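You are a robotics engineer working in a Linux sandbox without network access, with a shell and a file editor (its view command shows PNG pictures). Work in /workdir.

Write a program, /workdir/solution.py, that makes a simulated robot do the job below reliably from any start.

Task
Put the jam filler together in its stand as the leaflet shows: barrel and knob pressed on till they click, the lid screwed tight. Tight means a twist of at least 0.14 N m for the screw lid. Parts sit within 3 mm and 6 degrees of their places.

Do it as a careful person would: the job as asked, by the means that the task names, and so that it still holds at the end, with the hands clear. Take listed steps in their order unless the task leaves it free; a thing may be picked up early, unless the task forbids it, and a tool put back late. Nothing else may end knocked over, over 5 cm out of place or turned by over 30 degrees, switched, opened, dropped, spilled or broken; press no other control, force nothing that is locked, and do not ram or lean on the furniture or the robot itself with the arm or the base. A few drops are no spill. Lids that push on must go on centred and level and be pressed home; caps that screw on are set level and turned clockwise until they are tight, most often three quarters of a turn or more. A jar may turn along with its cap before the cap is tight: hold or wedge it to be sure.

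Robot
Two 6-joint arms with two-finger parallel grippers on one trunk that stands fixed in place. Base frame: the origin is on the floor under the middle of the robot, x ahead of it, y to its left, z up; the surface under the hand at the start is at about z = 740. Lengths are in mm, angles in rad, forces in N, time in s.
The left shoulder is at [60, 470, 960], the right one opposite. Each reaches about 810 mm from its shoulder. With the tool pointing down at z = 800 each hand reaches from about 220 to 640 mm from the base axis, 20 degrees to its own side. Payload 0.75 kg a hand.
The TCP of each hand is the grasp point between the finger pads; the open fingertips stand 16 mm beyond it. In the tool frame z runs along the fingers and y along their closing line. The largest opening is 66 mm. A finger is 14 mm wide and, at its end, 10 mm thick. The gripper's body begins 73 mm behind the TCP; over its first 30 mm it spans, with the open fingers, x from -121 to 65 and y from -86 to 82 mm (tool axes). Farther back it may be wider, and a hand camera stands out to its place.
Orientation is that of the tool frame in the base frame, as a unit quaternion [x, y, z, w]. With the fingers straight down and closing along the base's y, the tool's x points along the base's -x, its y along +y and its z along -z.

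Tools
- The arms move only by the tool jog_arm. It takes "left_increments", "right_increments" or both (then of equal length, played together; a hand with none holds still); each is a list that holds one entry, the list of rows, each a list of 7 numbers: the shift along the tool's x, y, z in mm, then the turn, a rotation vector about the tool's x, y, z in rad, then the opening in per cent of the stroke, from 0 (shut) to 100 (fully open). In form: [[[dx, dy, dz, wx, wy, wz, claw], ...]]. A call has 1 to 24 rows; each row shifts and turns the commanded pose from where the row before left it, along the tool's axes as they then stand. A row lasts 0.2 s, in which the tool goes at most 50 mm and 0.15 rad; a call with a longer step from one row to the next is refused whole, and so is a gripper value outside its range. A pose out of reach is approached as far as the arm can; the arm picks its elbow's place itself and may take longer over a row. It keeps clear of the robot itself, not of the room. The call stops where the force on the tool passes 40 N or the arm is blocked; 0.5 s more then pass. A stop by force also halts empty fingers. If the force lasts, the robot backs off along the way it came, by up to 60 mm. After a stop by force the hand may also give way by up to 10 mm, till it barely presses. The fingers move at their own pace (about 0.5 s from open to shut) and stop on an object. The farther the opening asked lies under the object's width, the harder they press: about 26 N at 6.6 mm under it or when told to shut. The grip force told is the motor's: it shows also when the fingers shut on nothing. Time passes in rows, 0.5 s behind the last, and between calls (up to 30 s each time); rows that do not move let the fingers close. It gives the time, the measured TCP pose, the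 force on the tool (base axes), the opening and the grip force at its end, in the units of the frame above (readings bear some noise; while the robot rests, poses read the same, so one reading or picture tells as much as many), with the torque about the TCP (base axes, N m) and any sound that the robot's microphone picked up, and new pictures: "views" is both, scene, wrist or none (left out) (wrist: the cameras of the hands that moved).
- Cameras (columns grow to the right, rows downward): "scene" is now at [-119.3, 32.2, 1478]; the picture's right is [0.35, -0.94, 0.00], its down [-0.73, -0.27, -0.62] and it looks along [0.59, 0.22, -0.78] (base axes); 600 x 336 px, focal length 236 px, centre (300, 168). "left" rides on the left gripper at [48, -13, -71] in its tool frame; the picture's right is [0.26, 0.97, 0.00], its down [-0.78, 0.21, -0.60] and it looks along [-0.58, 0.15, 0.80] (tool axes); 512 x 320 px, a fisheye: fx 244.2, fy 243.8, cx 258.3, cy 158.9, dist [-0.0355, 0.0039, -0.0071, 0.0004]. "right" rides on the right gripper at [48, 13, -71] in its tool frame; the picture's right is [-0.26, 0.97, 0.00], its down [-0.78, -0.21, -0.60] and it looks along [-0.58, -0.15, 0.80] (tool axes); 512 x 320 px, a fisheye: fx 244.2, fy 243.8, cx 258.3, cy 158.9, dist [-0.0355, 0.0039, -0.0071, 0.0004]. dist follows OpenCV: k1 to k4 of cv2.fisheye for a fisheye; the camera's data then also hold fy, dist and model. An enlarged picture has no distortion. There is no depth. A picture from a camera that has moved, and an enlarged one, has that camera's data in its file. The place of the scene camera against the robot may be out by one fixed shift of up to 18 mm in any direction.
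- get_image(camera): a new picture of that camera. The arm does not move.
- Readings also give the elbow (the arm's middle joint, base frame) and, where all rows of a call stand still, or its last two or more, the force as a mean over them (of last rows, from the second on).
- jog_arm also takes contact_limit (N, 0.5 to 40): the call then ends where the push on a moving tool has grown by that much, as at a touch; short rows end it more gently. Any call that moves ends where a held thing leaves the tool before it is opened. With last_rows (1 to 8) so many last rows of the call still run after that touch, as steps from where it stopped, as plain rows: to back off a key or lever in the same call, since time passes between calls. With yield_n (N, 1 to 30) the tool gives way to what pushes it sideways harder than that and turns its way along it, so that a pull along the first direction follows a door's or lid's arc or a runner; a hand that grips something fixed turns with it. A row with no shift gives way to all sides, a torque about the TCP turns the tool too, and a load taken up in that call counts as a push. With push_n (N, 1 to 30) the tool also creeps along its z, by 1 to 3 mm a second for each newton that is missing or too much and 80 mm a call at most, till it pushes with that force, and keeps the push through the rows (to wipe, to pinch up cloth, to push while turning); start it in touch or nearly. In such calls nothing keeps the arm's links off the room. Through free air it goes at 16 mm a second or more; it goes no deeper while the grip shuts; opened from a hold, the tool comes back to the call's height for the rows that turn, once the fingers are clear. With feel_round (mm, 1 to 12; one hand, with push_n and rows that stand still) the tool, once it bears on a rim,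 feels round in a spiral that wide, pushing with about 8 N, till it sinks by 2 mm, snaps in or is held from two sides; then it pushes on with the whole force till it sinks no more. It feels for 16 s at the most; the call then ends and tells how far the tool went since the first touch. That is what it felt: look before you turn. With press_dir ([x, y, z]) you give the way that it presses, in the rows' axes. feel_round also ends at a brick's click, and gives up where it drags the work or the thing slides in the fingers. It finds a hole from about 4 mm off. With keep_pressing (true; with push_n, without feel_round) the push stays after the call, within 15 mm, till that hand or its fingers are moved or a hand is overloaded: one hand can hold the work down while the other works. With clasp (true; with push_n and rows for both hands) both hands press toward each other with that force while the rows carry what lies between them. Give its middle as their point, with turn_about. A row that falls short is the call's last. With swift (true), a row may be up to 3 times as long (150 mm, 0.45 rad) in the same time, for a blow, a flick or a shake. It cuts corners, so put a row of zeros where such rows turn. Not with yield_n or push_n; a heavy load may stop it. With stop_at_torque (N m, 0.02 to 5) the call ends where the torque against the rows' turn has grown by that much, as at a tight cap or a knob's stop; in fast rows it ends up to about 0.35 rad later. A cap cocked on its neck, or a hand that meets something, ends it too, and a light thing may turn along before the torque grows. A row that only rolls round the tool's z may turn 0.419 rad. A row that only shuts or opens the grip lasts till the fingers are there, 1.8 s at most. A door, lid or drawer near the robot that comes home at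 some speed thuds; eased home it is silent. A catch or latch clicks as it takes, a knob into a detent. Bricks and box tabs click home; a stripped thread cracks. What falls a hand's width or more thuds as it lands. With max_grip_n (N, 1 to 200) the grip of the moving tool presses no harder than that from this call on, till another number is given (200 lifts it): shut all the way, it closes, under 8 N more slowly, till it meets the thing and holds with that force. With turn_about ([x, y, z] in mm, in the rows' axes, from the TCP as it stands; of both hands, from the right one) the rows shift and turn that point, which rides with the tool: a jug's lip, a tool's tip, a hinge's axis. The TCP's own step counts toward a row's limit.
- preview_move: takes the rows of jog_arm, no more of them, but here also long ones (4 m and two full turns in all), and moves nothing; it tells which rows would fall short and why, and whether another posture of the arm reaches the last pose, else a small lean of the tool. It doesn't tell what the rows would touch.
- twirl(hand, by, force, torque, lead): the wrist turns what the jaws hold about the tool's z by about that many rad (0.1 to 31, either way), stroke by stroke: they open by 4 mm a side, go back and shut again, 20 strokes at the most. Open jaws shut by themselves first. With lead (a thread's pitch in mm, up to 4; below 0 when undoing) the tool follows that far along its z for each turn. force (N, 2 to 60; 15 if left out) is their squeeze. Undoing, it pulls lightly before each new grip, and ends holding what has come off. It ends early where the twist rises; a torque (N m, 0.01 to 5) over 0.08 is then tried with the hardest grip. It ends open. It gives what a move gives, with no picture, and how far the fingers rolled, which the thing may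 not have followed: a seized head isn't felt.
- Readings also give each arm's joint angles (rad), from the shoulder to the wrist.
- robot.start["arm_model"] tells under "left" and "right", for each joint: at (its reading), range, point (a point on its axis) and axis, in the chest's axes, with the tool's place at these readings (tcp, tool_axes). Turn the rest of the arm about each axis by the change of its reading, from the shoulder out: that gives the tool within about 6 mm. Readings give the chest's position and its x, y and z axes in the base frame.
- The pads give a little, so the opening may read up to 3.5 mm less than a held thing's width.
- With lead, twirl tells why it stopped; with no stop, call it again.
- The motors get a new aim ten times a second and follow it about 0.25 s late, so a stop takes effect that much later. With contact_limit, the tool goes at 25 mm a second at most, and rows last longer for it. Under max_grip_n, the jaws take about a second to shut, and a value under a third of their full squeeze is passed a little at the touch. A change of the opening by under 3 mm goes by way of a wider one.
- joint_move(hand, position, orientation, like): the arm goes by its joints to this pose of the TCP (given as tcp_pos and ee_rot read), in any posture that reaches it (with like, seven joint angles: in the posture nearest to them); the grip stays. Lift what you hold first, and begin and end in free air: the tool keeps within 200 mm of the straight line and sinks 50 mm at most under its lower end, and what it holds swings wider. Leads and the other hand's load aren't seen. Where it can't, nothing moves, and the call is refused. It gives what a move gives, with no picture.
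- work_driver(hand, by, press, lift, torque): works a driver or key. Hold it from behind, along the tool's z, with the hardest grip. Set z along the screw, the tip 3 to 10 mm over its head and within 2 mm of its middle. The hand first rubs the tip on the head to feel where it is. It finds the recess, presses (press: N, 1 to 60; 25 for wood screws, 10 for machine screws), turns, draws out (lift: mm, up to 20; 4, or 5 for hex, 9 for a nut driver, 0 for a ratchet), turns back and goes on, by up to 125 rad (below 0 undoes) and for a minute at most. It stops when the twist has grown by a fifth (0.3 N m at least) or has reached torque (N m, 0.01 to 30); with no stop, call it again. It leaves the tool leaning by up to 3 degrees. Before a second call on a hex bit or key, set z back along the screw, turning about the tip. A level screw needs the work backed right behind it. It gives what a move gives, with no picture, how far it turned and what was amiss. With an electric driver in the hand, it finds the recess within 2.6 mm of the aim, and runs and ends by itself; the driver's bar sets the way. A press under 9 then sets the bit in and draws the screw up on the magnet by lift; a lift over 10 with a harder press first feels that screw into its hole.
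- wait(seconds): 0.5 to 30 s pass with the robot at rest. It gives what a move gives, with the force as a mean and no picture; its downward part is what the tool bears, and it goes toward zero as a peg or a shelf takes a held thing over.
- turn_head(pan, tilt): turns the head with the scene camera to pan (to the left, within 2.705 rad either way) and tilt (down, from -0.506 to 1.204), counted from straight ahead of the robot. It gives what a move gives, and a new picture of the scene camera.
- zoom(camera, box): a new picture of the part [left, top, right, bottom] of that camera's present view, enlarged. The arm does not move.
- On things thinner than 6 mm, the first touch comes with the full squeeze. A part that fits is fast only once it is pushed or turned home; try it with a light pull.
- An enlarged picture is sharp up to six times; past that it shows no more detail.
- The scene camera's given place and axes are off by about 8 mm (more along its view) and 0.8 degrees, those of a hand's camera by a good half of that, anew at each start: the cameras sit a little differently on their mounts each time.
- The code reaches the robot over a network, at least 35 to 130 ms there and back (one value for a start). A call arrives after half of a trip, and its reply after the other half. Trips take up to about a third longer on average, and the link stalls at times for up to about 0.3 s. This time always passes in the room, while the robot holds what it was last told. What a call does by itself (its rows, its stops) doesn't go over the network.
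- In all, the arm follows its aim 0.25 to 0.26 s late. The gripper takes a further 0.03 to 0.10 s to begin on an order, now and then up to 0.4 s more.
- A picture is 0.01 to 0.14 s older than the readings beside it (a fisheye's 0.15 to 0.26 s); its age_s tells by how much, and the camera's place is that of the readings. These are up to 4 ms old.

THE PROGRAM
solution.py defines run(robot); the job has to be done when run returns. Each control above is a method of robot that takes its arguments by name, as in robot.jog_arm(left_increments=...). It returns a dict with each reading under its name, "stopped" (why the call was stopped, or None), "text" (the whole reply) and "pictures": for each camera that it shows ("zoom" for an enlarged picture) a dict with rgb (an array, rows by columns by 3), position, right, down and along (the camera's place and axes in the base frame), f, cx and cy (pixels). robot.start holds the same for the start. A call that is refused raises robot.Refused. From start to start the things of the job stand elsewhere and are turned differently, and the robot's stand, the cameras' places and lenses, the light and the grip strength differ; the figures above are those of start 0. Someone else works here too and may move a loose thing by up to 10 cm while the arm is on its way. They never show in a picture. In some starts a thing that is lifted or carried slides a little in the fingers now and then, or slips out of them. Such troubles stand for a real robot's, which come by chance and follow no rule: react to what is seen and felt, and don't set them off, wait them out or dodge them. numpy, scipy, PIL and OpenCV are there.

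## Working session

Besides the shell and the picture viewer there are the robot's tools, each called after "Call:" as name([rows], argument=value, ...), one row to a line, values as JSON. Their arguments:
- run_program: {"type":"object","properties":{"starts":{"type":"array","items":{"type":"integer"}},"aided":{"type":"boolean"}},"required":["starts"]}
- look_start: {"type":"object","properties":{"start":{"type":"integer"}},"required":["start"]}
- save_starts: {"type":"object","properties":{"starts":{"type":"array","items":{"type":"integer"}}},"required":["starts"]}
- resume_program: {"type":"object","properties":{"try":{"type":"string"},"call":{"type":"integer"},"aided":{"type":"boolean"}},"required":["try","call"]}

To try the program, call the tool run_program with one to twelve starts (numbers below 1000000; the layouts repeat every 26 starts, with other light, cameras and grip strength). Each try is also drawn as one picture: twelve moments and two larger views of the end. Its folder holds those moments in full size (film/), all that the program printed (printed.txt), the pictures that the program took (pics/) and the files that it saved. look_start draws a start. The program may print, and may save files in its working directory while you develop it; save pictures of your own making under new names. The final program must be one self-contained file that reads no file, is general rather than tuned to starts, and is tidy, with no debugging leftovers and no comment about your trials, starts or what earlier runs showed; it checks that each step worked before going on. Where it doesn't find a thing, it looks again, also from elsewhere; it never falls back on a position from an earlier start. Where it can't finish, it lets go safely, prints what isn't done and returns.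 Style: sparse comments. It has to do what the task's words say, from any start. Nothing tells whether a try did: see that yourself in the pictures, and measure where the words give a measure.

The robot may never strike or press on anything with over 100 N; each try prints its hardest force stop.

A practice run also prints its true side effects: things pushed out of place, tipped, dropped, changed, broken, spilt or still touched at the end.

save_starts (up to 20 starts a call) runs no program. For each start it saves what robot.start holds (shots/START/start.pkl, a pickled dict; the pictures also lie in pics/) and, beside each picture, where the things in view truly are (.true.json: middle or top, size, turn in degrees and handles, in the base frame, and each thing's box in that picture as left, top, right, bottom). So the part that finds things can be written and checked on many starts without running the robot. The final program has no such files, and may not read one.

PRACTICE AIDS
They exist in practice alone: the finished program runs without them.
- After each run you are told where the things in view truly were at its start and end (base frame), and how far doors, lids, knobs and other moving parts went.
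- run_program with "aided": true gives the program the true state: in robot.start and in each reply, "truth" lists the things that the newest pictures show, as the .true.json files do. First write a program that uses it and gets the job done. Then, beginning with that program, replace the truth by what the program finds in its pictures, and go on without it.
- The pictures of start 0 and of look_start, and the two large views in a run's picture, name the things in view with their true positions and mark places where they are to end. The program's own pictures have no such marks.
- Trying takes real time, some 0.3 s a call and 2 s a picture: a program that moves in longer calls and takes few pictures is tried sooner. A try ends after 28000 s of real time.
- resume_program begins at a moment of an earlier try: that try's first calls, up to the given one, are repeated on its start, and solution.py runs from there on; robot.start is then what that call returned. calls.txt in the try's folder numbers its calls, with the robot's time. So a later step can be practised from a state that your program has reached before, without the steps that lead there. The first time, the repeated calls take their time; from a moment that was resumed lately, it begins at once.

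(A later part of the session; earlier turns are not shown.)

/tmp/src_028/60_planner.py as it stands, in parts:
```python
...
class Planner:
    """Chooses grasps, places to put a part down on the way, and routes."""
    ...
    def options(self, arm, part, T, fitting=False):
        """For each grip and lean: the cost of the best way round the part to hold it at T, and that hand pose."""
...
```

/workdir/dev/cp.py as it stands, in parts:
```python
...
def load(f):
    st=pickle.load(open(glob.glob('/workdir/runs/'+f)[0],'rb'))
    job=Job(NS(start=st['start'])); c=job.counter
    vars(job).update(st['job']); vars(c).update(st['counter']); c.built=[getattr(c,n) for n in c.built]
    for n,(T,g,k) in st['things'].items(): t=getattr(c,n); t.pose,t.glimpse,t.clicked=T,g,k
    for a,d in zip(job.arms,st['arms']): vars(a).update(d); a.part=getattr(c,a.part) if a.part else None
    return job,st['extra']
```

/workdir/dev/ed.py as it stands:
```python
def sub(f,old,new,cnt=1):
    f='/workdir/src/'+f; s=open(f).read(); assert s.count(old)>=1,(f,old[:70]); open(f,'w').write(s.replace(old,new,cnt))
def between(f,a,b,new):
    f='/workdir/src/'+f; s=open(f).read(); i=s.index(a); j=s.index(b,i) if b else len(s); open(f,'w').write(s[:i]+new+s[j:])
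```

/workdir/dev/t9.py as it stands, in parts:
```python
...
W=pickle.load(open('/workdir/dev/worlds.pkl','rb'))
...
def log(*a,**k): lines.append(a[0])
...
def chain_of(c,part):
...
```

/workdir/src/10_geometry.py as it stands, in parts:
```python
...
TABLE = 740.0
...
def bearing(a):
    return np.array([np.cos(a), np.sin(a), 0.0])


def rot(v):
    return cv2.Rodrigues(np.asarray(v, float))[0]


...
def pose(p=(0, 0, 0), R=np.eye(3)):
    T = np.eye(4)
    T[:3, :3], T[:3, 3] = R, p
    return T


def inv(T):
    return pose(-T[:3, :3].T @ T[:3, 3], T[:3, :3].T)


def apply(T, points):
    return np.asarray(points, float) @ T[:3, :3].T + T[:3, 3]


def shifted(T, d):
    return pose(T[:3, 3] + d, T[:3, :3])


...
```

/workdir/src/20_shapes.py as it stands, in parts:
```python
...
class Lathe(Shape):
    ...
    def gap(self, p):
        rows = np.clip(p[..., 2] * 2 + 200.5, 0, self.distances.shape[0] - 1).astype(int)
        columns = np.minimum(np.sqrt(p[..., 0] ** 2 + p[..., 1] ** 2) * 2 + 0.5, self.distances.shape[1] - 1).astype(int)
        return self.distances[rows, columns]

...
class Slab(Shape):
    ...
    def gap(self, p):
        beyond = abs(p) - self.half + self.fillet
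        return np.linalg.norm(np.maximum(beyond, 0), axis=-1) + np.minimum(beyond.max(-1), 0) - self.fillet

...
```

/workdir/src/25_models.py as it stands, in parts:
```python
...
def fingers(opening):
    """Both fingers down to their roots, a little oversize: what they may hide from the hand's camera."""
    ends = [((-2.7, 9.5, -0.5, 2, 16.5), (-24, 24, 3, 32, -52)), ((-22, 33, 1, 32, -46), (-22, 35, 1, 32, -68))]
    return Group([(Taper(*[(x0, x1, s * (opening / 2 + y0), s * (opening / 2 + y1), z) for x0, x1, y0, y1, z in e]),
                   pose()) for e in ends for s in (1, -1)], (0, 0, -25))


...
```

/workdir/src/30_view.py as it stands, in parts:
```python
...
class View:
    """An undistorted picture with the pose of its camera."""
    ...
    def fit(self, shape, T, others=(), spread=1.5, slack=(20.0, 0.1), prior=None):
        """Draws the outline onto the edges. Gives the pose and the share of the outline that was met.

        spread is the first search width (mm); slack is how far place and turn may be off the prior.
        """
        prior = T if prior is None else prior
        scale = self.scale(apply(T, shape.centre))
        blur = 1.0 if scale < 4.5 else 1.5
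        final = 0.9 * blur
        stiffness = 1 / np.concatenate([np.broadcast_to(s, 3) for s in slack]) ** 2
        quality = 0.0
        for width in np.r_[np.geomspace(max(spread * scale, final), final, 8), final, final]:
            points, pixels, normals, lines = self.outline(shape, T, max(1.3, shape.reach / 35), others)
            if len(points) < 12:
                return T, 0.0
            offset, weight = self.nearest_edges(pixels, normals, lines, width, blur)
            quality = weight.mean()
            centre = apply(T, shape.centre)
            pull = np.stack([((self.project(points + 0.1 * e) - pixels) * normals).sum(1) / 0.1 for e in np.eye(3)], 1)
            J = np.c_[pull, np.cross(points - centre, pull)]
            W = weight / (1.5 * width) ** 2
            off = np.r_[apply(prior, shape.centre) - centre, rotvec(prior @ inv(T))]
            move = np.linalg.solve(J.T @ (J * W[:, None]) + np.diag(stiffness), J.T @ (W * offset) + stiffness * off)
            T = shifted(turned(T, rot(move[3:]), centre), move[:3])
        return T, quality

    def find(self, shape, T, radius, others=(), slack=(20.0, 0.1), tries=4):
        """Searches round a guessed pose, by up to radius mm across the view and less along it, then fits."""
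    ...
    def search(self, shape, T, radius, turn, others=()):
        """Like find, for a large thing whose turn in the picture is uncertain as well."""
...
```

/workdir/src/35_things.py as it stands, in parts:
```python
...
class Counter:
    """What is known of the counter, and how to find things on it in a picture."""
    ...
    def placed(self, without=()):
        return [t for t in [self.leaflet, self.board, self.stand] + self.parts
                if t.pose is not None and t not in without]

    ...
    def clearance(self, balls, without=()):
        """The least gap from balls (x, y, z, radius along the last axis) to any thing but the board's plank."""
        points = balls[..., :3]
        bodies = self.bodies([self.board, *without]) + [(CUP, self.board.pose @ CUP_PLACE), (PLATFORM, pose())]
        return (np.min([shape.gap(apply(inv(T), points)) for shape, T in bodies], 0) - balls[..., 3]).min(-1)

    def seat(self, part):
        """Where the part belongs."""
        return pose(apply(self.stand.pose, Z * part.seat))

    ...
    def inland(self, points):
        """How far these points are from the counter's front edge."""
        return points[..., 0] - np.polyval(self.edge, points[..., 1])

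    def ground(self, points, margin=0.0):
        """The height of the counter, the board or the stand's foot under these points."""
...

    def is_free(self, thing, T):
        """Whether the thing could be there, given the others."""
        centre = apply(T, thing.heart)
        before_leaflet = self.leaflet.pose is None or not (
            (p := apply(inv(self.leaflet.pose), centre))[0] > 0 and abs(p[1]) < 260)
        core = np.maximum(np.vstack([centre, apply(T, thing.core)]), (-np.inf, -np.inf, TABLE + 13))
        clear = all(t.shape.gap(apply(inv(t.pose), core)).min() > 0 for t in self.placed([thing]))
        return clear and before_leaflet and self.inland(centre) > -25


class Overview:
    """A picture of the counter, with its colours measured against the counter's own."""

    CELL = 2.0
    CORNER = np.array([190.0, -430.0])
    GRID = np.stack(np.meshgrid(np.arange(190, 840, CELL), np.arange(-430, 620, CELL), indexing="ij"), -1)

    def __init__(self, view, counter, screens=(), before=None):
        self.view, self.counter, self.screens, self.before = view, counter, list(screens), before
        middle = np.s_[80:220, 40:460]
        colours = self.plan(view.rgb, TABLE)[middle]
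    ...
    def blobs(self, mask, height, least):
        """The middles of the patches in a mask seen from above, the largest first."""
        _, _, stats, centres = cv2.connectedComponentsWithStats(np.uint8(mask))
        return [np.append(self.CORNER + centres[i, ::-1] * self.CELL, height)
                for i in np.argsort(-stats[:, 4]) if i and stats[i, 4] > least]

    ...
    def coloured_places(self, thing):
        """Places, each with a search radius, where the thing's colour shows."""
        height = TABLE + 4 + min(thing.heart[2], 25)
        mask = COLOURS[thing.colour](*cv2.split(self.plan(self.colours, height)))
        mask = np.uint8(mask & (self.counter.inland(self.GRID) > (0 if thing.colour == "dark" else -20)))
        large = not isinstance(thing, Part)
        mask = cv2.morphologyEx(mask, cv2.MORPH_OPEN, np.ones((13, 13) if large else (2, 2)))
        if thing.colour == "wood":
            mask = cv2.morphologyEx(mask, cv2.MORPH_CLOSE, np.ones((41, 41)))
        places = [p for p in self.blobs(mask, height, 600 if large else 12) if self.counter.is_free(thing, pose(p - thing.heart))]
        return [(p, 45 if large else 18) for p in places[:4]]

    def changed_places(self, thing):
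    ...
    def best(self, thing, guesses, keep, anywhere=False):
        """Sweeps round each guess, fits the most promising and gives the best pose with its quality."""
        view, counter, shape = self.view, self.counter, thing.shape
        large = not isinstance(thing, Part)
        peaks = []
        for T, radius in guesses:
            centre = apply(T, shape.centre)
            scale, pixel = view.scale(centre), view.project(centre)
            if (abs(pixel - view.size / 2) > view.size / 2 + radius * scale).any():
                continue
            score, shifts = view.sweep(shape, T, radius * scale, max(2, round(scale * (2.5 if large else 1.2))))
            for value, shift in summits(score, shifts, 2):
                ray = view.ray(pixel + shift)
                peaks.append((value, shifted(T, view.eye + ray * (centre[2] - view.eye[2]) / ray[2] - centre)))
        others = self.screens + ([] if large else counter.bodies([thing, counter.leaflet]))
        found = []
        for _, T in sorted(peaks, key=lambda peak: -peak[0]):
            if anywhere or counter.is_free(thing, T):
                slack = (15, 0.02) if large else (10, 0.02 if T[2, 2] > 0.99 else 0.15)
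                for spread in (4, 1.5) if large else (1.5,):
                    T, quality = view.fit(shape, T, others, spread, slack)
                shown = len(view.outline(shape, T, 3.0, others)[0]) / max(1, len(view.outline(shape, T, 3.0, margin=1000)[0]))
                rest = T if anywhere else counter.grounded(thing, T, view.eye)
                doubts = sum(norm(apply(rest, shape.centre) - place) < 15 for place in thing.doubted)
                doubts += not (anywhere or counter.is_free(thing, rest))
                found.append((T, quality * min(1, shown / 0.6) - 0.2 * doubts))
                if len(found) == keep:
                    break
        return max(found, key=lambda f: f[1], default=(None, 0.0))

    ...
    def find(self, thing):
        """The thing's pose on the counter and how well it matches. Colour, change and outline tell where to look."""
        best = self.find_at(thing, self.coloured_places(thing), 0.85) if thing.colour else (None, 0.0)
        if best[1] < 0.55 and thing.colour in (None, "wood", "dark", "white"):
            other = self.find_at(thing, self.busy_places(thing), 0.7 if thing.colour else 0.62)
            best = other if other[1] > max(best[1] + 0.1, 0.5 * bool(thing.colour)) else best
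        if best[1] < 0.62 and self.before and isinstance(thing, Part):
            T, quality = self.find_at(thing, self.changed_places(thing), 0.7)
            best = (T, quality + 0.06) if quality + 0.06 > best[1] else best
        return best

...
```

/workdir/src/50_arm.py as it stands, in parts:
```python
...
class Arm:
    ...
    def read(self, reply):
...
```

```bash
cd /workdir && cat dev/summ.py | head -30; for d in runs/028* runs/029* runs/034*; do grep -v '^#' $d/log.txt | grep -B3 -A0 TROUBLE | grep -v '^--' | cut -c1-70 | paste - - - - | sed "s|^|${d##*/} |"; done | cut -c1-300
```

```text
import sys,glob,re
for d in sorted(glob.glob('/workdir/runs/'+sys.argv[1]+'_start*'),key=lambda s:int(s.split('start')[1])):
    try: L=[l.strip() for l in open(d+'/log.txt') if not l.startswith('#')]
    except FileNotFoundError: print(d,'no log'); continue
    out=[]; low={}
    for i,l in enumerate(L):
        w=l.split()
        if not w: continue
        if w[0] in('sight','load','assembly','inspect','calibrate','survey'):
            m=re.search(r' (\d\.\d\d) ',l+' '); k=w[0]
            if m: low[k]=min(low.get(k,(9,''))  ,(float(m.group(1)),w[1][:3] if not w[1][0].isdigit() else ''))
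        if w[0]=='plan': out.append(f"| {w[1][:3]}:{w[2][0].upper()}{w[6]}"+('' if l.endswith('None') else '>'))
        if w[0]=='HEARD':
            nxt=L[i+1].split(); out.append(f"{w[1]}@{nxt[1] if nxt[0]=='press' else nxt[0][:3]}")
        if w[0]=='inspect':
            v=[float(x) for x in re.search(r'\[(.*?)\]',l).group(1).split()]; out.append(f"i{v[2]:.1f}")
        if w[0]=='tight' and w[1]=='after': out.append(f"T{w[2]}/{w[4]}")
        if w[0]=='tight' and w[1]=='route': out.append(f"route{float(w[2]):.0f}")
        if w[0]=='stroke': out.append(f"st{w[1][0]}{w[3]}/{w[5]}")
        if w[0] in('TROUBLE','REPLAN','SEEK','NOTE'): out.append('**'+l[:70]+'**')
        if w[0]=='Traceback': out.append('CRASH '+L[-2][:100])
        if w[0]=='DONE': out.append('DONE')
    g=[l for l in L if l.startswith('gripped')]
    print(d.split('/')[-1],'F'+(g[0].split()[-1] if g else ''),' '.join(f'{k[:3]}{v[0]}{v[1]}' for k,v in low.items()),'\n   ',' '.join(out))
028_start0  checkpoint calibrated 59	 plan nozzle: left grip 0 lean 40 cost 0.8+4.8+0.0 None	 sight nozzle 0.12 [ 16.    4.  -25.8] tilt 5.3 hover -25.8	 TROUBLE the nozzle is not where it was
028_start0  survey lid 0.79 (array([393.2, 309.2, 751.1]), 0)	 survey nozzle 0.77 (array([595.7, 305.1, 781.1]), 180)	 survey barrel 0.68 (array([342.1, 168.6, 763.2]), 90)	 TROUBLE no hand can bring the nozzle to the stand
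028_start0  survey lid 0.79 (array([393.2, 309.2, 751.1]), 0)	 survey nozzle 0.78 (array([595.6, 305.1, 781.1]), 180)	 survey barrel 0.68 (array([342.1, 168.6, 763.2]), 90)	 TROUBLE no hand can bring the nozzle to the stand
028_start0  survey lid 0.79 (array([393.2, 309.2, 751.1]), 0)	 survey nozzle 0.78 (array([595.6, 305.1, 781.1]), 180)	 survey barrel 0.68 (array([342.1, 168.6, 763.2]), 90)	 TROUBLE no hand can bring the nozzle to the stand
028_start0  survey lid 0.79 (array([393.2, 309.2, 751.1]), 0)	 survey nozzle 0.78 (array([595.6, 305.1, 781.1]), 180)	 survey barrel 0.68 (array([342.1, 168.6, 763.2]), 90)	 TROUBLE no hand can bring the nozzle to the stand
028_start0  survey lid 0.79 (array([393.2, 309.2, 751.1]), 0)	 survey nozzle 0.78 (array([595.6, 305.1, 781.1]), 180)	 survey barrel 0.68 (array([342.1, 168.6, 763.2]), 90)	 TROUBLE no hand can bring the nozzle to the stand
028_start0  survey lid 0.79 (array([393.2, 309.2, 751.1]), 0)	 survey nozzle 0.78 (array([595.7, 305.1, 781.1]), 180)	 survey barrel 0.68 (array([342.1, 168.6, 763.2]), 90)	 TROUBLE no hand can bring the nozzle to the stand
028_start0  survey lid 0.79 (array([393.2, 309.2, 751.1]), 0)	 survey nozzle 0.78 (array([595.7, 305.1, 781.1]), 180)	 survey barrel 0.68 (array([342.1, 168.6, 763.2]), 90)	 TROUBLE no hand can bring the nozzle to the stand
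028_start12  checkpoint nozzle 85	 plan nozzle: right grip 0 lean 40 cost 1.5+3.7+0.0 None	 sight nozzle 0.24 [18.7  1.8  5.7] tilt 69.9 hover 5.4	 TROUBLE the nozzle is not where it was
028_start12    on the stand? 0.33	 survey nozzle 0.53 (array([391.8,  57.7, 792.5]), 170)	 survey barrel 0.65 (array([615.8,  82.9, 763.8]), 91)	 TROUBLE no hand can bring the nozzle to the stand
028_start12    on the stand? 0.33	 survey nozzle 0.53 (array([391.8,  57.7, 792.5]), 170)	 survey barrel 0.64 (array([615.8,  82.9, 763.8]), 91)	 TROUBLE no hand can bring the nozzle to the stand
028_start12    on the stand? 0.33	 survey nozzle 0.54 (array([391.8,  57.7, 792.4]), 170)	 survey barrel 0.65 (array([615.8,  82.9, 763.9]), 91)	 TROUBLE no hand can bring the nozzle to the stand
028_start12    on the stand? 0.33	 survey nozzle 0.53 (array([391.9,  57.7, 792.4]), 170)	 survey barrel 0.64 (array([615.7,  82.9, 763.9]), 91)	 TROUBLE no hand can bring the nozzle to the stand
028_start12    on the stand? 0.33	 survey nozzle 0.53 (array([391.8,  57.7, 792.5]), 170)	 survey barrel 0.64 (array([615.8,  82.9, 763.9]), 91)	 TROUBLE no hand can bring the nozzle to the stand
028_start12    on the stand? 0.33	 survey nozzle 0.54 (array([391.8,  57.7, 792.5]), 170)	 survey barrel 0.65 (array([615.8,  82.9, 763.8]), 91)	 TROUBLE no hand can bring the nozzle to the stand
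028_start12    on the stand? 0.33	 survey nozzle 0.54 (array([391.8,  57.7, 792.4]), 170)	 survey barrel 0.64 (array([615.8,  82.9, 763.8]), 91)	 TROUBLE no hand can bring the nozzle to the stand
028_start13  checkpoint nozzle 85	 plan nozzle: right grip 0 lean 40 cost 4.4+3.8+0.0 None	 sight nozzle 0.25 [ 3.9  1.5 -2.9] tilt 70.5 hover -3.0	 TROUBLE the nozzle is not where it was
028_start15  checkpoint calibrated 55	 plan nozzle: left grip 0 lean 20 cost 0.3+3.0+0.0 None	 sight nozzle 0.13 [-12.3  28.5   2. ] tilt 1.1 hover 2.0	 TROUBLE the nozzle is not where it was
028_start15  survey lid 0.81 (array([300.1, 296.1, 751.2]), 1)	 survey nozzle 0.81 (array([378.8, 279.4, 790.1]), 180)	 survey barrel 0.74 (array([454.6, 220.8, 789.2]), 1)	 TROUBLE no hand can bring the nozzle to the stand
028_start15  survey lid 0.81 (array([300.1, 296.1, 751.3]), 1)	 survey nozzle 0.81 (array([378.7, 279.4, 790.1]), 180)	 survey barrel 0.74 (array([454.6, 220.8, 789.2]), 1)	 TROUBLE no hand can bring the nozzle to the stand
028_start15  survey lid 0.81 (array([300.1, 296.1, 751.3]), 1)	 survey nozzle 0.81 (array([378.7, 279.4, 790.1]), 180)	 survey barrel 0.74 (array([454.6, 220.8, 789.2]), 1)	 TROUBLE no hand can bring the nozzle to the stand
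028_start15  survey lid 0.81 (array([300.1, 296.1, 751.2]), 1)	 survey nozzle 0.81 (array([378.8, 279.5, 790.1]), 180)	 survey barrel 0.74 (array([454.6, 220.8, 789.2]), 1)	 TROUBLE no hand can bring the nozzle to the stand
028_start15  survey lid 0.81 (array([300.1, 296.1, 751.3]), 1)	 survey nozzle 0.81 (array([378.7, 279.5, 790.1]), 180)	 survey barrel 0.74 (array([454.6, 220.8, 789.2]), 1)	 TROUBLE no hand can bring the nozzle to the stand
028_start15  survey lid 0.81 (array([300.1, 296.1, 751.3]), 1)	 survey nozzle 0.81 (array([378.7, 279.4, 790.1]), 180)	 survey barrel 0.74 (array([454.6, 220.8, 789.2]), 1)	 TROUBLE no hand can bring the nozzle to the stand
028_start15  survey lid 0.81 (array([300.1, 296.1, 751.3]), 1)	 survey nozzle 0.81 (array([378.7, 279.4, 790.1]), 180)	 survey barrel 0.75 (array([454.6, 220.8, 789.2]), 1)	 TROUBLE no hand can bring the nozzle to the stand
028_start17  checkpoint lid 318	 plan lid: right grip 0 lean 20 cost 0.1+2.0+0.0 None	 sight lid 0.10 [-27.   -5.2 -28.1] tilt 7.2 hover -31.0	 TROUBLE the lid is not where it was
028_start18  checkpoint calibrated 55	 plan nozzle: left grip 0 lean 60 cost 4.2+1.8+10.7 (array([312.8,  60	 sight nozzle 0.30 [11.9  2.  17.3] tilt 1.4 hover 17.3	 TROUBLE the nozzle is not where it was
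028_start18    on the stand? 0.30	 survey nozzle 0.48 (array([621.6, 142.2, 782. ]), 177)	 survey barrel 0.68 (array([366.3, 386.8, 780.3]), 1)	 TROUBLE no hand can bring the nozzle to the stand
028_start18    on the stand? 0.29	 survey nozzle 0.48 (array([621.6, 142.2, 781.9]), 177)	 survey barrel 0.68 (array([366.3, 386.8, 780.3]), 1)	 TROUBLE no hand can bring the nozzle to the stand
028_start18    on the stand? 0.29	 survey nozzle 0.48 (array([621.5, 142.1, 782.1]), 176)	 survey barrel 0.68 (array([366.3, 386.7, 780.3]), 1)	 TROUBLE no hand can bring the nozzle to the stand
028_start18    on the stand? 0.30	 survey nozzle 0.48 (array([621.4, 142.1, 782.1]), 176)	 survey barrel 0.68 (array([366.3, 386.8, 780.3]), 1)	 TROUBLE no hand can bring the nozzle to the stand
028_start18    on the stand? 0.30	 survey nozzle 0.49 (array([621.5, 142.1, 782.1]), 176)	 survey barrel 0.68 (array([366.3, 386.8, 780.3]), 1)	 TROUBLE no hand can bring the nozzle to the stand
028_start18    on the stand? 0.29	 survey nozzle 0.48 (array([621.5, 142.1, 782.1]), 176)	 survey barrel 0.68 (array([366.3, 386.8, 780.3]), 1)	 TROUBLE no hand can bring the nozzle to the stand
028_start18    on the stand? 0.29	 survey nozzle 0.49 (array([621.6, 142.1, 782. ]), 177)	 survey barrel 0.68 (array([366.3, 386.8, 780.3]), 1)	 TROUBLE no hand can bring the nozzle to the stand
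028_start21  plan knob: left grip 0 lean 20 cost 0.6+0.2+3.3 (array([374., -12., 7	 sight knob 0.91 [-4.3  2.  -1. ] tilt 0.5 hover -1.1	 sight knob 0.09 [3.6 5.8 5.4] tilt 1.1 hover 4.2	 TROUBLE the knob is not where it was
028_start22  checkpoint calibrated 55	 plan nozzle: right grip 0 lean 30 cost 0.7+3.1+0.0 None	 sight nozzle 0.12 [-18.4  12.8 -20.5] tilt 3.7 hover -20.6	 TROUBLE the nozzle is not where it was
028_start22    press 10 0.5 [-0.6 -0.9] [-4.4 -3.5 11. ] 1.35 0.05 	   press 0 0.8 [-0.6 -0.7] [-6.  -3.9 -1.5] 1.35 0.02 	 sight lid 0.64 [-0.1 -0.2 -1.4] tilt 0.5 hover 151.8	 TROUBLE the right hand does not get to its place
028_start22  survey knob 0.85 (array([495.9,  13.6, 751.6]), 0)	 survey collar 0.78 (array([558.3, 110.8, 755.2]), 1)	 survey lid 0.73 (array([666.3,   5.4, 766.4]), 43)	 TROUBLE no hand can bring the lid to the stand
028_start5  checkpoint nozzle 84	 plan nozzle: right grip 0 lean 40 cost 1.5+3.7+0.0 None	 sight nozzle 0.19 [-34.7 -43.4  -1.2] tilt 65.5 hover -3.7	 TROUBLE the nozzle is not where it was
029_start0  plan nozzle: left grip 0 lean 40 cost 0.9+4.8+0.0 None	 sight first 0.17	 sight nozzle 0.17 [15.9  1.6 -4.4] tilt 4.4 hover -4.4	 TROUBLE the nozzle is not where it was
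029_start12  plan barrel: right grip 0 lean 70 cost 0.9+2.2+3.1 (array([302., -84.	 sight first 0.11	 sight barrel 0.43 [-16.7 -25.1   2.9] tilt 90.8 hover 2.4	 TROUBLE the barrel is not where it was
029_start18  sight barrel 0.70 [ 4.3  0.4 -2.3] tilt 0.7 hover -2.4	 sight barrel 0.70 [-0.4  0.6 -0.1] tilt 0.6 hover -2.5	 gripped 45.0 force 28.0	 TROUBLE the left arm was stopped (stopped (left hand): the held thing
029_start18  sight barrel 0.81 [ 0.4  1.6 -3.7] tilt 0.3 hover -3.7	 sight barrel 0.84 [-0.2  0.3 -0.2] tilt 0.4 hover -3.9	 gripped 44.4 force 27.6	 TROUBLE the barrel is not properly between the fingers
034_start105  gripped 44.6 force 28.1	 load 0.42 [-0.8 -0.2  0. ] [ 0.2  0.1 -0.1]	   lowered to 9.7 [0.3 0.2] [0.3 2.4 9.6]	 TROUBLE the barrel does not come down on the counter
034_start105  sight collar 0.92 [-4.2  2.7 -0.1] tilt 0.7 hover -0.1	 sight collar 0.87 [-0.   0.6  0.2] tilt 0.5 hover 0.2	 gripped 26.5 force 28.2	 TROUBLE the collar is not properly between the fingers
034_start107  plan nozzle: left grip 0 lean 40 cost 0.9+4.8+0.0 None	 sight first 0.16	 sight nozzle 0.16 [ -0.9 -23.1  18.9] tilt 0.9 hover 18.9	 TROUBLE the nozzle is not where it was
034_start108  sight nozzle 0.79 [-0.1 -0.3  0.4] tilt 0.4 hover -1.0	 gripped 51.2 force 29.7	 HEARD thud	 TROUBLE the left arm was stopped (stopped (left hand): the held thing
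034_start108  plan nozzle: right grip 0 lean 20 cost 4.9+3.0+0.0 None	 sight first 0.36	 sight nozzle 0.36 [  7.7  -1.5 -19.3] tilt 25.2 hover -0.3	 TROUBLE the nozzle is not where it was
034_start108  plan nozzle: right grip 0 lean -70 cost 2.4+1.0+11.6 (array([467.4,  	 sight first 0.12	 sight nozzle 0.12 [-15.9  -2.3 -19.9] tilt 72.9 hover -18.4	 TROUBLE the nozzle is not where it was
034_start108  SEEK nozzle right [350. 390. 740.]	   on the stand? -0.10	 survey nozzle 0.30 None	 TROUBLE the nozzle is not to be seen
034_start108  SEEK nozzle right [350. 390. 740.]	   on the stand? -0.10	 survey nozzle 0.28 None	 TROUBLE the nozzle is not to be seen
034_start108  plan nozzle: right grip 0 lean 20 cost 7.5+3.0+0.0 None	 sight first 0.28	 sight nozzle 0.34 [ -2.4 -14.5  -3.1] tilt 174.4 hover 11.5	 TROUBLE the nozzle is not where it was
034_start108  SEEK nozzle right [350. 390. 740.]	   on the stand? -0.10	 survey nozzle 0.34 None	 TROUBLE the nozzle is not to be seen
034_start108  plan nozzle: right grip 0 lean -110 cost 4.7+2.3+12.8 (array([474.7, 	 sight first 0.38	 sight nozzle 0.38 [-37.    5.4  11.2] tilt 174.4 hover 41.9	 TROUBLE the nozzle is not where it was
034_start109  plan nozzle: right grip 0 lean 40 cost 1.5+3.7+0.0 None	 sight first 0.06	 sight nozzle 0.06 [27.2 23.4  6. ] tilt 73.1 hover -0.8	 TROUBLE the nozzle is not where it was
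034_start110  sight lid 0.79 [-0.4 -0.4  0.3] tilt 0.1 hover 156.5	 sight lid 0.72 [-0.4  0.   0.4] tilt 0.1 hover 157.0	   lowered to 1.6 [ 1.3 -0.6] [ 1.2  0.3 13.8]	 TROUBLE the right arm was stopped (stopped in row 1 (right hand): the
034_start111  plan lid: left grip 0 lean 0 cost 0.0+0.2+5.1 (array([314.,  12., 740	 sight first 0.11	 sight lid 0.26 [33.3  4.7 35.5] tilt 102.2 hover 13.7	 TROUBLE the lid is not where it was
034_start112  sight first 0.64	 sight nozzle 0.64 [-0.7 -0.3  0.4] tilt 68.7 hover 2.6	 gripped 51.0 force 32.7	 TROUBLE the right arm was stopped (stopped (right hand): the held thi
034_start112  sight lid 0.78 [ 0.2 -0.1  0.5] tilt 0.3 hover -0.8	 gripped 53.1 force 32.7	 HEARD thud	 TROUBLE the left arm was stopped (stopped (left hand): the held thing
034_start114  plan knob: right grip 0 lean 20 cost 0.2+0.2+0.0 None	 sight first 0.13	 sight knob 0.36 [41.2 30.2  6.9] tilt 23.2 hover -5.9	 TROUBLE the knob is not where it was
034_start114  sight knob 0.81 [-0.1 -0.1  0.6] tilt 0.8 hover -0.8	 gripped 35.9 force 29.9	 HEARD thud	 TROUBLE the right arm was stopped (stopped (right hand): the held thi
```

```bash
cd /workdir && cat > /tmp/dr.py <<'E'
import glob,re,sys,numpy as np
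for d in sorted(glob.glob('/workdir/runs/'+sys.argv[1]+'*')):
    L=open(d+'/log.txt').read().split('\n')
    for i,l in enumerate(L):
        m=re.match(r' NOTE drop (\w+) \[(.*)\]',l)
        if m:
            n=m.group(1); p=np.array(m.group(2).split(),float)
            post=[x for x in L[i:] if x.startswith(' survey '+n)][:1]
            mm=re.search(r'\[(.*)\]\), (\d+)',post[0]) if post else None
            q=np.array(mm.group(1).split(','),float) if mm else None
            print(d[-3:],n,p.round(),'->',None if q is None else (q.round(),mm.group(2),round(np.hypot(*(q-p)[:2]))))
E
python3 /tmp/dr.py 035; cat dev/t9.py; cat dev/mkworlds.py | head -30
```

```text
116 nozzle [522. 296. 853.] -> (array([667., 349., 757.]), '70', 154)
116 barrel [364. -63. 867.] -> (array([361., -61., 764.]), '92', 4)
116 lid [394. 121. 848.] -> (array([395., 120., 760.]), '0', 1)
116 knob [380. 178. 806.] -> (array([382., 180., 761.]), '0', 3)
117 nozzle [476. -78. 831.] -> (array([476., -80., 758.]), '69', 2)
117 barrel [445.  23. 815.] -> (array([444.,  23., 780.]), '0', 1)
117 piston [ 392. -176. 1019.] -> (array([476., -48., 753.]), '98', 154)
117 collar [431.  43. 782.] -> (array([429.,  44., 746.]), '1', 3)
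117 knob [516.  36. 787.] -> (array([474., 100., 756.]), '68', 75)
118 piston [375. 160. 852.] -> (array([372.,  36., 758.]), '92', 124)
118 lid [472. 328. 822.] -> (array([432., 335., 751.]), '0', 41)
118 collar [458.  -2. 802.] -> (array([426.,   1., 746.]), '0', 32)
119 barrel [452. 158. 868.] -> (array([451., 154., 789.]), '0', 4)
119 piston [529. -69. 852.] -> (array([523., -68., 797.]), '0', 6)
119 lid [301. 296. 793.] -> (array([302., 296., 751.]), '0', 2)
119 collar [ 349.   -7. 1000.] -> (array([358.,  10., 758.]), '0', 19)
120 nozzle [448. -18. 848.] -> (array([457., -17., 758.]), '69', 9)
120 barrel [437. -71. 886.] -> (array([ 386., -117.,  763.]), '90', 69)
120 piston [361. 241. 882.] -> (array([425., 207., 761.]), '88', 73)
120 collar [444.  42. 858.] -> (array([437.,  39., 746.]), '1', 7)
120 knob [ 470. -104.  983.] -> (array([391.,  14., 756.]), '63', 142)
121 nozzle [418.  40. 834.] -> (array([545.,  72., 761.]), '78', 131)
121 piston [368.  71. 833.] -> (array([367.,  73., 797.]), '1', 2)
121 lid [477. 199. 883.] -> (array([479., 201., 760.]), '0', 3)
121 collar [419. 102. 802.] -> (array([416., 105., 755.]), '0', 3)
121 knob [428. 287. 810.] -> (array([432., 290., 760.]), '0', 5)
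122 nozzle [571. 233. 840.] -> (array([564., 227., 766.]), '68', 10)
122 barrel [370. 387. 851.] -> (array([304., 406., 763.]), '90', 68)
122 piston [ 415. -115.  930.] -> (array([ 338., -192.,  752.]), '99', 109)
122 collar [442.  24. 826.] -> (array([433.,  14., 746.]), '0', 13)
122 knob [315.  11. 810.] -> (array([317.,  11., 752.]), '0', 2)
123 nozzle [462. -32. 878.] -> None
124 nozzle [509. 133. 864.] -> (array([494., 104., 766.]), '69', 33)
124 barrel [352.   1. 836.] -> (array([292., -37., 763.]), '90', 70)
124 piston [398. -92. 925.] -> (array([ 298., -124.,  752.]), '99', 105)
124 lid [320. 106. 806.] -> (array([318., 103., 751.]), '1', 3)
124 collar [549. 259. 920.] -> (array([ 433., -213.,  766.]), '90', 487)
125 nozzle [518.  25. 856.] -> (array([492., 162., 790.]), '179', 139)
125 barrel [531. 304. 917.] -> (array([542., 377., 764.]), '92', 74)
125 piston [ 557. -119.  965.] -> (array([597., -56., 752.]), '99', 75)
126 nozzle [379.  88. 822.] -> (array([383., 115., 762.]), '76', 27)
126 barrel [559. 210. 880.] -> (array([540., 205., 772.]), '90', 20)
126 piston [364.  59. 886.] -> (array([408., 217., 758.]), '92', 164)
126 lid [367. 271. 832.] -> (array([352., 271., 751.]), '1', 15)
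126 knob [517. -86. 922.] -> (array([512., -87., 752.]), '0', 5)
127 nozzle [ 411. -206.  896.] -> (array([ 447., -124.,  757.]), '69', 90)
127 barrel [426.  76. 827.] -> (array([423.,  76., 789.]), '0', 3)
127 piston [ 364. -121.  995.] -> None
exec(open('/workdir/dev/lib.py').read())
from types import SimpleNamespace as NS
W=pickle.load(open('/workdir/dev/worlds.pkl','rb'))
st=pickle.load(open('/workdir/shots/0/start.pkl','rb')); arms=[Hand(NS(start=st),s) for s in ('right','left')]
lines=[]
def log(*a,**k): lines.append(a[0])
def case(seed,mode):
    rng=np.random.default_rng(seed); s=seed%26; c=Counter(); c.edge=W[s][0]
    for n,T in W[s][1].items(): getattr(c,n).pose=T.copy()
    k=rng.choice(6,p=[.45,.15,.1,.1,.1,.1]) if mode=='move' else rng.integers(6); part=c.parts[k]
    for p in c.parts[:k]: c.built.append(p); p.pose=c.seat(p)
    for _ in range(500):
        T=part.pose; cen=apply(T,part.shape.centre); R=T[:3,:3]
        if k==0 or mode=='drop': R=rot(Z*rng.uniform(0,7))@rot(X*rng.choice([np.pi if k not in(2,4) else 0,part.lying]))
        elif 0.1<part.tilt<0.8: R=np.eye(3)
        d=bearing(rng.uniform(0,7))*rng.uniform(30,100)
        T=pose(cen+d-R@part.shape.centre,R); T=shifted(T,-Z*c.hover(part,T)); P=apply(T,part.rims)
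        if c.inland(P).min()>5 and np.ptp(c.ground(P,2))==0 and c.clearance(np.insert(P,3,0,-1),[part])>6 and c.is_free(part,T): break
    part.pose=T; return s,c,part
def chain_of(c,part):
    pl=Planner(c,arms); out=''
    for k in range(6):
        try: arm,grip,a,b,rest=pl.plan(part)
        except Trouble as e: return out+'FAIL'
        w=lines[-1].split(); out+=f"{arm.side[0].upper()}{w[4]}:{w[6]}({w[8].rsplit('+',1)[0]})"
        if rest is None: return out
        out+='~' if rest[2,2]<0.9 else '>'
        part.pose=c.rocked(part,rest,part.lying if rest[2,2]<0.7 else 0)
    return out+'LOOP'
if __name__=='__main__':
    mode=sys.argv[1]; seeds=range(*map(int,sys.argv[2].split('-'))) if '-' in sys.argv[2] else map(int,sys.argv[2:])
    for seed in seeds:
        s,c,part=case(seed,mode); d=f"{seed} L{s} {part.name} {np.round(apply(part.pose,part.shape.centre)[:2])} t{np.degrees(part.tilt):.0f} ax{np.round(part.pose[:2,2],1)}"
        print(d,chain_of(c,part),flush=True)
exec(open('/workdir/dev/t6.py').read().split("if __name__")[0])
W={}
for s in range(26):
    c=world(s); W[s]=(c.edge,{t.name:t.pose for t in [c.leaflet,c.board,c.stand]+c.parts})
pickle.dump(W,open('/workdir/dev/worlds.pkl','wb'))
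```

```bash
cd /workdir && cat dev/lib.py; cat dev/t5.py; du -sh runs; df -h /workdir | tail -1
```

```text
import glob,pickle,json,sys,time
from PIL import Image
for _f in sorted(glob.glob('/workdir/src/*.py')): exec(compile(open(_f).read(),_f,'exec'))
np.set_printoptions(precision=2,suppress=True,linewidth=170)
def loadpic(f):
    p={k:(np.array(v) if isinstance(v,list) else v) for k,v in json.load(open(f.replace('.png','.json'))).items()}
    p['rgb']=np.array(Image.open(f).convert('RGB')); return p
def draw(v,items,k=1,text=None,others=(),flip=False):
    im=cv2.resize(v.rgb.astype(np.uint8),None,fx=k,fy=k,interpolation=cv2.INTER_CUBIC)
    for s,T in items:
        P,px,n,l=v.outline(s,T,max(1.3,s.reach/35),others)
        if len(P)==0: continue
        o,w=v.nearest_edges(px,n,l,1.2,1.0)
        for p,ww in zip(px,w): cv2.circle(im,tuple(np.round(((p+0.5)*k-0.5)*16).astype(int)),14,(0,255,0) if ww>0.3 else (255,0,255),-1,cv2.LINE_AA,4)
    if flip: im=np.ascontiguousarray(im[::-1,::-1])
    if text: cv2.putText(im,text,(3,14),0,0.5,(255,255,0),1,cv2.LINE_AA)
    return im
def sheet(ims,nc,out='/tmp/a.png',size=None):
    if size: ims=[cv2.resize(i,(size,int(size*i.shape[0]/i.shape[1])),interpolation=cv2.INTER_AREA) for i in ims]
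    h=max(i.shape[0] for i in ims); w=max(i.shape[1] for i in ims); nr=(len(ims)+nc-1)//nc
    W=np.zeros((h*nr,w*nc,3),np.uint8)
    for k,i in enumerate(ims): W[h*(k//nc):h*(k//nc)+i.shape[0],w*(k%nc):w*(k%nc)+i.shape[1]]=i
    Image.fromarray(W).save(out)
def mosaic(tiles):
    rgb=np.vstack([np.hstack([t['rgb'] for t in tiles[3*j:3*j+3]]) for j in range(len(tiles)//3)])
    return dict(tiles[0],rgb=rgb)
def head(s):
    f=glob.glob(f'/workdir/runs/01[23]_start{s}/head.pkl')[0]
    p,tiles,tr,_=pickle.load(open(f,'rb')); tr=[t for c in ('scene','left','right') for t in json.load(open(f'/workdir/shots/{s}/pics/000_{c}.true.json'))['things']]+tr+(_ or [])
    return mosaic(tiles),{t['name']:t for t in tr},p
HEADS=[s for s in range(26) if s not in (15,24)]
exec(open('/workdir/dev/lib.py').read())
sys.path.insert(0,'/workdir/dev'); from layouts import layout,NAMES
def log(*a,**k): pass
for a in sys.argv[1:]:
    if '_' in a:
        s=int(a.split('_')[1]); p,cam,_,_=pickle.load(open(f"runs/{a.replace('_','_start')}/s001.pkl",'rb')); v=View(p,cam)
    else: s=int(a); v=View(head(s)[0])
    t=layout(s%26); c=Counter(); o=Overview(v,c); t0=time.time()
    c.edge=o.front_edge(); c.leaflet.pose,q=o.find_leaflet()
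    line=f'{a} e{c.edge[1]} lf{q:.2f} '; base=None
    for th in (c.board,c.stand,c.knob,c.collar,c.piston,c.lid,c.nozzle,c.barrel):
        T,q=o.find(th)
        if T is None: line+=f'{th.name} NONE '; continue
        th.pose=c.grounded(th,T,v.eye); tr=t[NAMES[th.name]]
        cen=apply(th.pose,th.shape.centre if th.name!='stand' else (0,12,0)); e=cen[:2]-tr['centre'][:2]
        if base is None: base=e
        e=norm(e-base); tilt=np.degrees(angle(T[:3,2],Z))
        bad=e>13 or abs(tilt-tr['tilt'])>12
        if th.name=='stand': bad|=abs((np.degrees(np.arctan2(T[1,0],T[0,0]))-tr['yaw']+180)%360-180)>4
        if bad or q<0.62: line+=f"{th.name[:2]}{q:.2f}"+(f"[e{e:.0f} t{tilt:.0f}/{tr['tilt']:.0f}]!! " if bad else ' ')
    print(line,f'{time.time()-t0:.0f}s',flush=True)
4.7G	runs
/dev/vda        252G  6.2G   76G   8% /
```

```bash
cd /workdir && cp -r src bak/src_035 && cat > /tmp/e.py <<'E'
exec(open('/workdir/dev/ed.py').read())
sub('30_view.py','''            quality = weight.mean()
''','''            weakest = np.linalg.eigvals(np.linalg.solve(normals.T @ normals + 1e-3 * np.eye(2), normals.T * weight @ normals)).real.min()
            quality = min(weight.mean(), weakest + 0.2)
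            self.q = (weight.mean(), weakest)  # DBG
''')
E
python3 /tmp/e.py && cat > dev/t11.py <<'E'
exec(open('/workdir/dev/lib.py').read())
import re
def log(*a,**k): pass
c=Counter(); rows=[]
for d in sorted(glob.glob('/workdir/runs/'+sys.argv[1]+'_start*'))[int(sys.argv[2])::2]:
    L=open(d+'/log.txt').read().split('\n'); name=None; last=None
    for l in L:
        w=l.split()
        if l.startswith(' plan'): name=w[1][:-1]
        m=re.match(r'#\s+\[s(\d+)\]',l)
        if not m or name is None: continue
        try: p,cam,extra,text=pickle.load(open(f'{d}/s{int(m.group(1)):03d}.pkl','rb'))
        except Exception: continue
        k=text.split()[0]
        if k not in('sight','load','inspect'): continue
        part=getattr(c,name); v=View(p,cam); T0,hand,op=extra
        others=[(fingers(op),hand)]
        if k=='inspect': continue
        T,q=v.find(part.shape,T0,15,others,slack=(12,0.15)); v.fit(part.shape,T,others,0.3)
        print(d[-3:],m.group(1),k,name,text.split()[1],f'{q:.2f} {v.q[0]:.2f} {v.q[1]:.2f}',flush=True)
E
export OMP_NUM_THREADS=1; (timeout 550 python3 dev/t11.py 035 0 > /tmp/q0 & timeout 550 python3 dev/t11.py 035 1 > /tmp/q1; wait); cat /tmp/q0 /tmp/q1 | wc -l; cat /tmp/q0 /tmp/q1 | awk '$7-$8>0.2' 
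```

```text
518
118 38 load piston 0.55 0.52 0.55 0.33
118 39 sight piston 0.68 0.80 0.83 0.60
118 40 sight piston 0.78 0.69 0.78 0.48
124 52 load piston 0.71 0.64 0.71 0.43
124 100 sight collar 0.29 0.33 0.46 0.16
126 47 sight piston 0.79 0.76 0.79 0.56
117 43 load piston 0.52 0.44 0.55 0.35
119 71 sight collar 0.45 0.35 0.42 0.16
119 72 sight collar 0.54 0.29 0.34 0.07
119 77 sight collar 0.72 0.23 0.38 0.02
119 82 sight collar 0.69 0.22 0.41 0.00
119 85 sight collar 0.69 0.22 0.36 0.01
```

```bash
cd /workdir && cat > /tmp/e.py <<'E'
exec(open('/workdir/dev/ed.py').read())
sub('30_view.py','''            weakest = np.linalg.eigvals(np.linalg.solve(normals.T @ normals + 1e-3 * np.eye(2), normals.T * weight @ normals)).real.min()
            quality = min(weight.mean(), weakest + 0.2)
            self.q = (weight.mean(), weakest)  # DBG
''','''            by_direction = np.linalg.solve(normals.T @ normals + 1e-3 * np.eye(2), normals.T * weight @ normals)
            quality = min(weight.mean(), np.linalg.eigvals(by_direction).real.min() + 0.25)
''')
between('35_things.py','''    def is_free(self, thing, T):''','''

class Overview''','''    def is_free(self, thing, T, eye):
        """Whether the thing could be there, given the others, and be seen past the leaflet."""
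        centre = apply(T, thing.heart)
        if self.leaflet.pose is not None:
            near, far = apply(inv(self.leaflet.pose), [eye, centre])
            if far[0] > 0 and abs(np.interp(0, (near[0], far[0]), (near[1], far[1]))) < 215:
                return False
        core = np.maximum(np.vstack([centre, apply(T, thing.core)]), (-np.inf, -np.inf, TABLE + 13))
        return self.inland(centre) > -25 and all(t.shape.gap(apply(inv(t.pose), core)).min() > 0 for t in self.placed([thing]))
''')
sub('35_things.py','''        places = [p for p in self.blobs(mask, height, 600 if large else 12) if self.counter.is_free(thing, pose(p - thing.heart))]
''','''        places = [p for p in self.blobs(mask, height, 600 if large else 12)
                  if self.counter.is_free(thing, pose(p - thing.heart), self.view.eye)]
''')
sub('35_things.py','counter.is_free(thing, T):','counter.is_free(thing, T, view.eye):')
sub('35_things.py','counter.is_free(thing, rest))','counter.is_free(thing, rest, view.eye))')
sub('35_things.py','if best[1] < 0.62 and self.before and isinstance(thing, Part):','if best[1] < 0.62 and self.before and thing.colour in (None, "white"):')
E
python3 /tmp/e.py; sed -i 's/c.is_free(part,T)/c.is_free(part,T,np.array([-120,0,1478.]))/' dev/t9.py
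export OMP_NUM_THREADS=1; (python3 dev/t5.py 0 1 2 3 4 5 6 7 8 9 10 11 > /tmp/q0 & python3 dev/t5.py 12 13 14 16 17 18 19 20 21 22 23 25 > /tmp/q1; wait); cat /tmp/q0 /tmp/q1
```

```text
0 e319 lf0.78  19s
1 e259 lf0.85  14s
2 e251 lf0.85  14s
3 e251 lf0.85  12s
4 e341 lf0.70  17s
5 e251 lf0.75 pi0.56  16s
6 e251 lf0.77 st0.82[e15 t1/0]!!  42s
7 e243 lf0.83 ba0.60  20s
8 e247 lf0.91  15s
9 e241 lf0.92  15s
10 e243 lf0.94  14s
11 e261 lf0.75  16s
12 e237 lf0.85  18s
13 e239 lf0.87  13s
14 e285 lf0.63  15s
16 e313 lf0.67  17s
17 e295 lf0.68  20s
18 e243 lf0.78 kn0.92[e5 t15/61]!!  15s
19 e255 lf0.80  12s
20 e247 lf0.92  15s
21 e267 lf0.83  16s
22 e305 lf0.81  19s
23 e275 lf0.78  17s
25 e325 lf0.70  14s
```

```bash
cd /workdir && export OMP_NUM_THREADS=1; sed 's|/workdir/src/|/workdir/bak/src_035/|' dev/lib.py > /tmp/lib_old.py; sed 's|/workdir/dev/lib.py|/tmp/lib_old.py|' dev/t5.py > /tmp/t5_old.py; python3 /tmp/t5_old.py 5 6 7 18; grep -h "survey piston" runs/03[45]*/log.txt | awk '{print $3}' | sort | head -12 | tr '\n' ' '
```

```text
5 e251 lf0.75 pi0.58  15s
6 e251 lf0.77 st0.82[e15 t1/0]!!  45s
7 e243 lf0.83 ba0.60  25s
18 e243 lf0.78 kn0.92[e5 t15/61]!!  18s
0.00 0.00 0.00 0.00 0.00 0.00 0.00 0.00 0.36 0.36 0.36 0.37 
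```

```bash
cd /workdir && cat > dev/t12.py <<'E'
exec(open('/workdir/dev/t9.py').read().split("if __name__")[0])
def dropped(seed):
    rng=np.random.default_rng(seed); s=seed%26; c=Counter(); c.edge=W[s][0]
    for n,T in W[s][1].items(): getattr(c,n).pose=T.copy()
    k=rng.integers(6); part=c.parts[k]
    for p in c.parts[:k]: c.built.append(p); p.pose=c.seat(p)
    home=apply(part.pose,part.shape.centre); part.pose=None
    for _ in range(500):
        u=rng.uniform(0,0.85); cen=home+u*(c.stand.pose[:3,3]-home)
        rolls=rng.random()<(0.75,0.5,0.7,0.2,0.25,0.35)[k]
        tilt=(part.lying if rng.random()<(0.9,1,1,0.1,0.1,0.7)[k] else np.pi*(k in(0,3,5))*(rng.random()<0.5 or k==0)) if rolls or k==0 else 0
        R=rot(Z*rng.uniform(0,7))@rot(X*tilt); way=bearing(rng.uniform(0,7)); good=None
        for d in np.arange(0,rng.uniform(30,170) if rolls else 1,2):
            T=pose(cen+d*way-R@part.shape.centre,R); T=shifted(T,-Z*(apply(T,part.rims)[:,2]-c.ground(apply(T,part.rims))).min()); P=apply(T,part.rims)
            if c.inland(apply(T,part.heart))<0: return s,c,part,'floor'
            g=c.ground(P)
            if c.clearance(np.insert(P+Z,3,0,-1),[part])<0.5 or (good is not None and g.max()>gm+3): break
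            if np.ptp(g)==0: good=T; gm=g.max()
        if good is not None: break
    part.pose=good; P=apply(good,part.rims)
    near=[t.name for t in c.placed([part,c.board]) if t.shape.gap(apply(inv(t.pose),P)).min()<25]
    return s,c,part,('foot' if c.ground(P).max()>TABLE+10 else '+'.join(n for n in near if n in('leaflet','stand')) or ('part' if near else 'free'))
if __name__=='__main__':
    full=len(sys.argv)>2
    for seed in (range(*map(int,sys.argv[1].split('-'))) if '-' in sys.argv[1] else map(int,sys.argv[1].split(','))):
        s,c,part,kind=dropped(seed)
        if kind=='floor': print(seed,part.name,kind,'FAIL'); continue
        pl=Planner(c,arms); best=min(pl.options(a,part,part.pose)[0].min() for a in arms)
        print(seed,part.name,kind,'FAIL' if np.isinf(best) else 'STRAIN' if best>14 else 'ok',f"{best:.0f} L{s} {np.round(apply(part.pose,part.shape.centre)[:2])} t{np.degrees(part.tilt):.0f} ax{np.round(part.pose[:2,2],1)}",chain_of(c,part) if full else '',flush=True)
E
export OMP_NUM_THREADS=1; (python3 dev/t12.py 0-400 > /tmp/q0 & python3 dev/t12.py 400-800 > /tmp/q1; wait); cat /tmp/q0 /tmp/q1 > /tmp/mc; awk '{print $3,$4}' /tmp/mc | sort | uniq -c; grep FAIL /tmp/mc | grep -v floor | cut -c1-90 | sort -k3,3 -k2,2
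```

```text
     17 floor FAIL
      2 foot FAIL
      2 foot STRAIN
     22 foot ok
     12 free FAIL
     10 free STRAIN
    479 free ok
     14 leaflet FAIL
      5 leaflet STRAIN
     17 leaflet ok
      1 part FAIL
      5 part STRAIN
     81 part ok
      4 stand FAIL
     16 stand STRAIN
    113 stand ok
579 knob foot FAIL inf L7 [ 366. -109.] t63 ax[0.8 0.5] 
522 piston foot FAIL inf L2 [326.  55.] t99 ax[-1. -0.] 
433 barrel free FAIL inf L17 [634.  59.] t90 ax[-0.6 -0.8] 
412 knob free FAIL inf L22 [634. -30.] t63 ax[-0.9  0.2] 
108 nozzle free FAIL inf L4 [649.   1.] t70 ax[0.9 0.1] 
207 nozzle free FAIL inf L25 [681.  -8.] t70 ax[0.7 0.7] 
212 nozzle free FAIL inf L4 [639.  53.] t70 ax[ 0.9 -0.3] 
316 nozzle free FAIL inf L4 [602.   0.] t70 ax[-0.6 -0.7] 
446 nozzle free FAIL inf L4 [645.  58.] t70 ax[-0.3 -0.9] 
628 nozzle free FAIL inf L4 [639. -47.] t70 ax[-0.8  0.5] 
137 piston free FAIL inf L7 [243. -18.] t99 ax[-0.1  1. ] 
223 piston free FAIL inf L15 [618.   0.] t99 ax[ 0.1 -1. ] 
589 piston free FAIL inf L17 [563. -19.] t99 ax[0.2 1. ] 
619 piston free FAIL inf L21 [615. -82.] t99 ax[-0.1  1. ] 
121 barrel leaflet FAIL inf L17 [674.   8.] t90 ax[ 1.  -0.1] 
496 barrel leaflet FAIL inf L2 [586.  87.] t90 ax[-0.5 -0.8] 
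510 barrel leaflet FAIL inf L16 [654. -14.] t90 ax[ 0.4 -0.9] 
631 barrel leaflet FAIL inf L7 [613. 109.] t90 ax[0.2 1. ] 
22 collar leaflet FAIL inf L22 [666.  29.] t0 ax[0. 0.] 
499 collar leaflet FAIL inf L5 [620. -49.] t90 ax[0.5 0.8] 
525 collar leaflet FAIL inf L5 [623. -14.] t90 ax[-0.7  0.7] 
385 knob leaflet FAIL inf L21 [677.   2.] t0 ax[0. 0.] 
148 nozzle leaflet FAIL inf L18 [612.  60.] t70 ax[0.4 0.9] 
37 nozzle leaflet FAIL inf L11 [624. 184.] t70 ax[0.3 0.9] 
645 nozzle leaflet FAIL inf L21 [645. 114.] t70 ax[0.3 0.9] 
695 nozzle leaflet FAIL inf L19 [665. 148.] t70 ax[-0.2 -0.9] 
791 nozzle leaflet FAIL inf L11 [622. 150.] t70 ax[-0.7 -0.7] 
61 piston leaflet FAIL inf L9 [627.  61.] t99 ax[0.1 1. ] 
567 barrel part FAIL inf L21 [545.  -2.] t90 ax[0.6 0.8] 
282 collar stand FAIL inf L22 [569. -85.] t0 ax[0. 0.] 
666 knob stand FAIL inf L16 [533. -59.] t63 ax[-0.1  0.9] 
598 nozzle stand FAIL inf L0 [446. -65.] t70 ax[ 0.9 -0. ] 
125 piston stand FAIL inf L21 [ 567. -142.] t99 ax[ 0.6 -0.8] 
```

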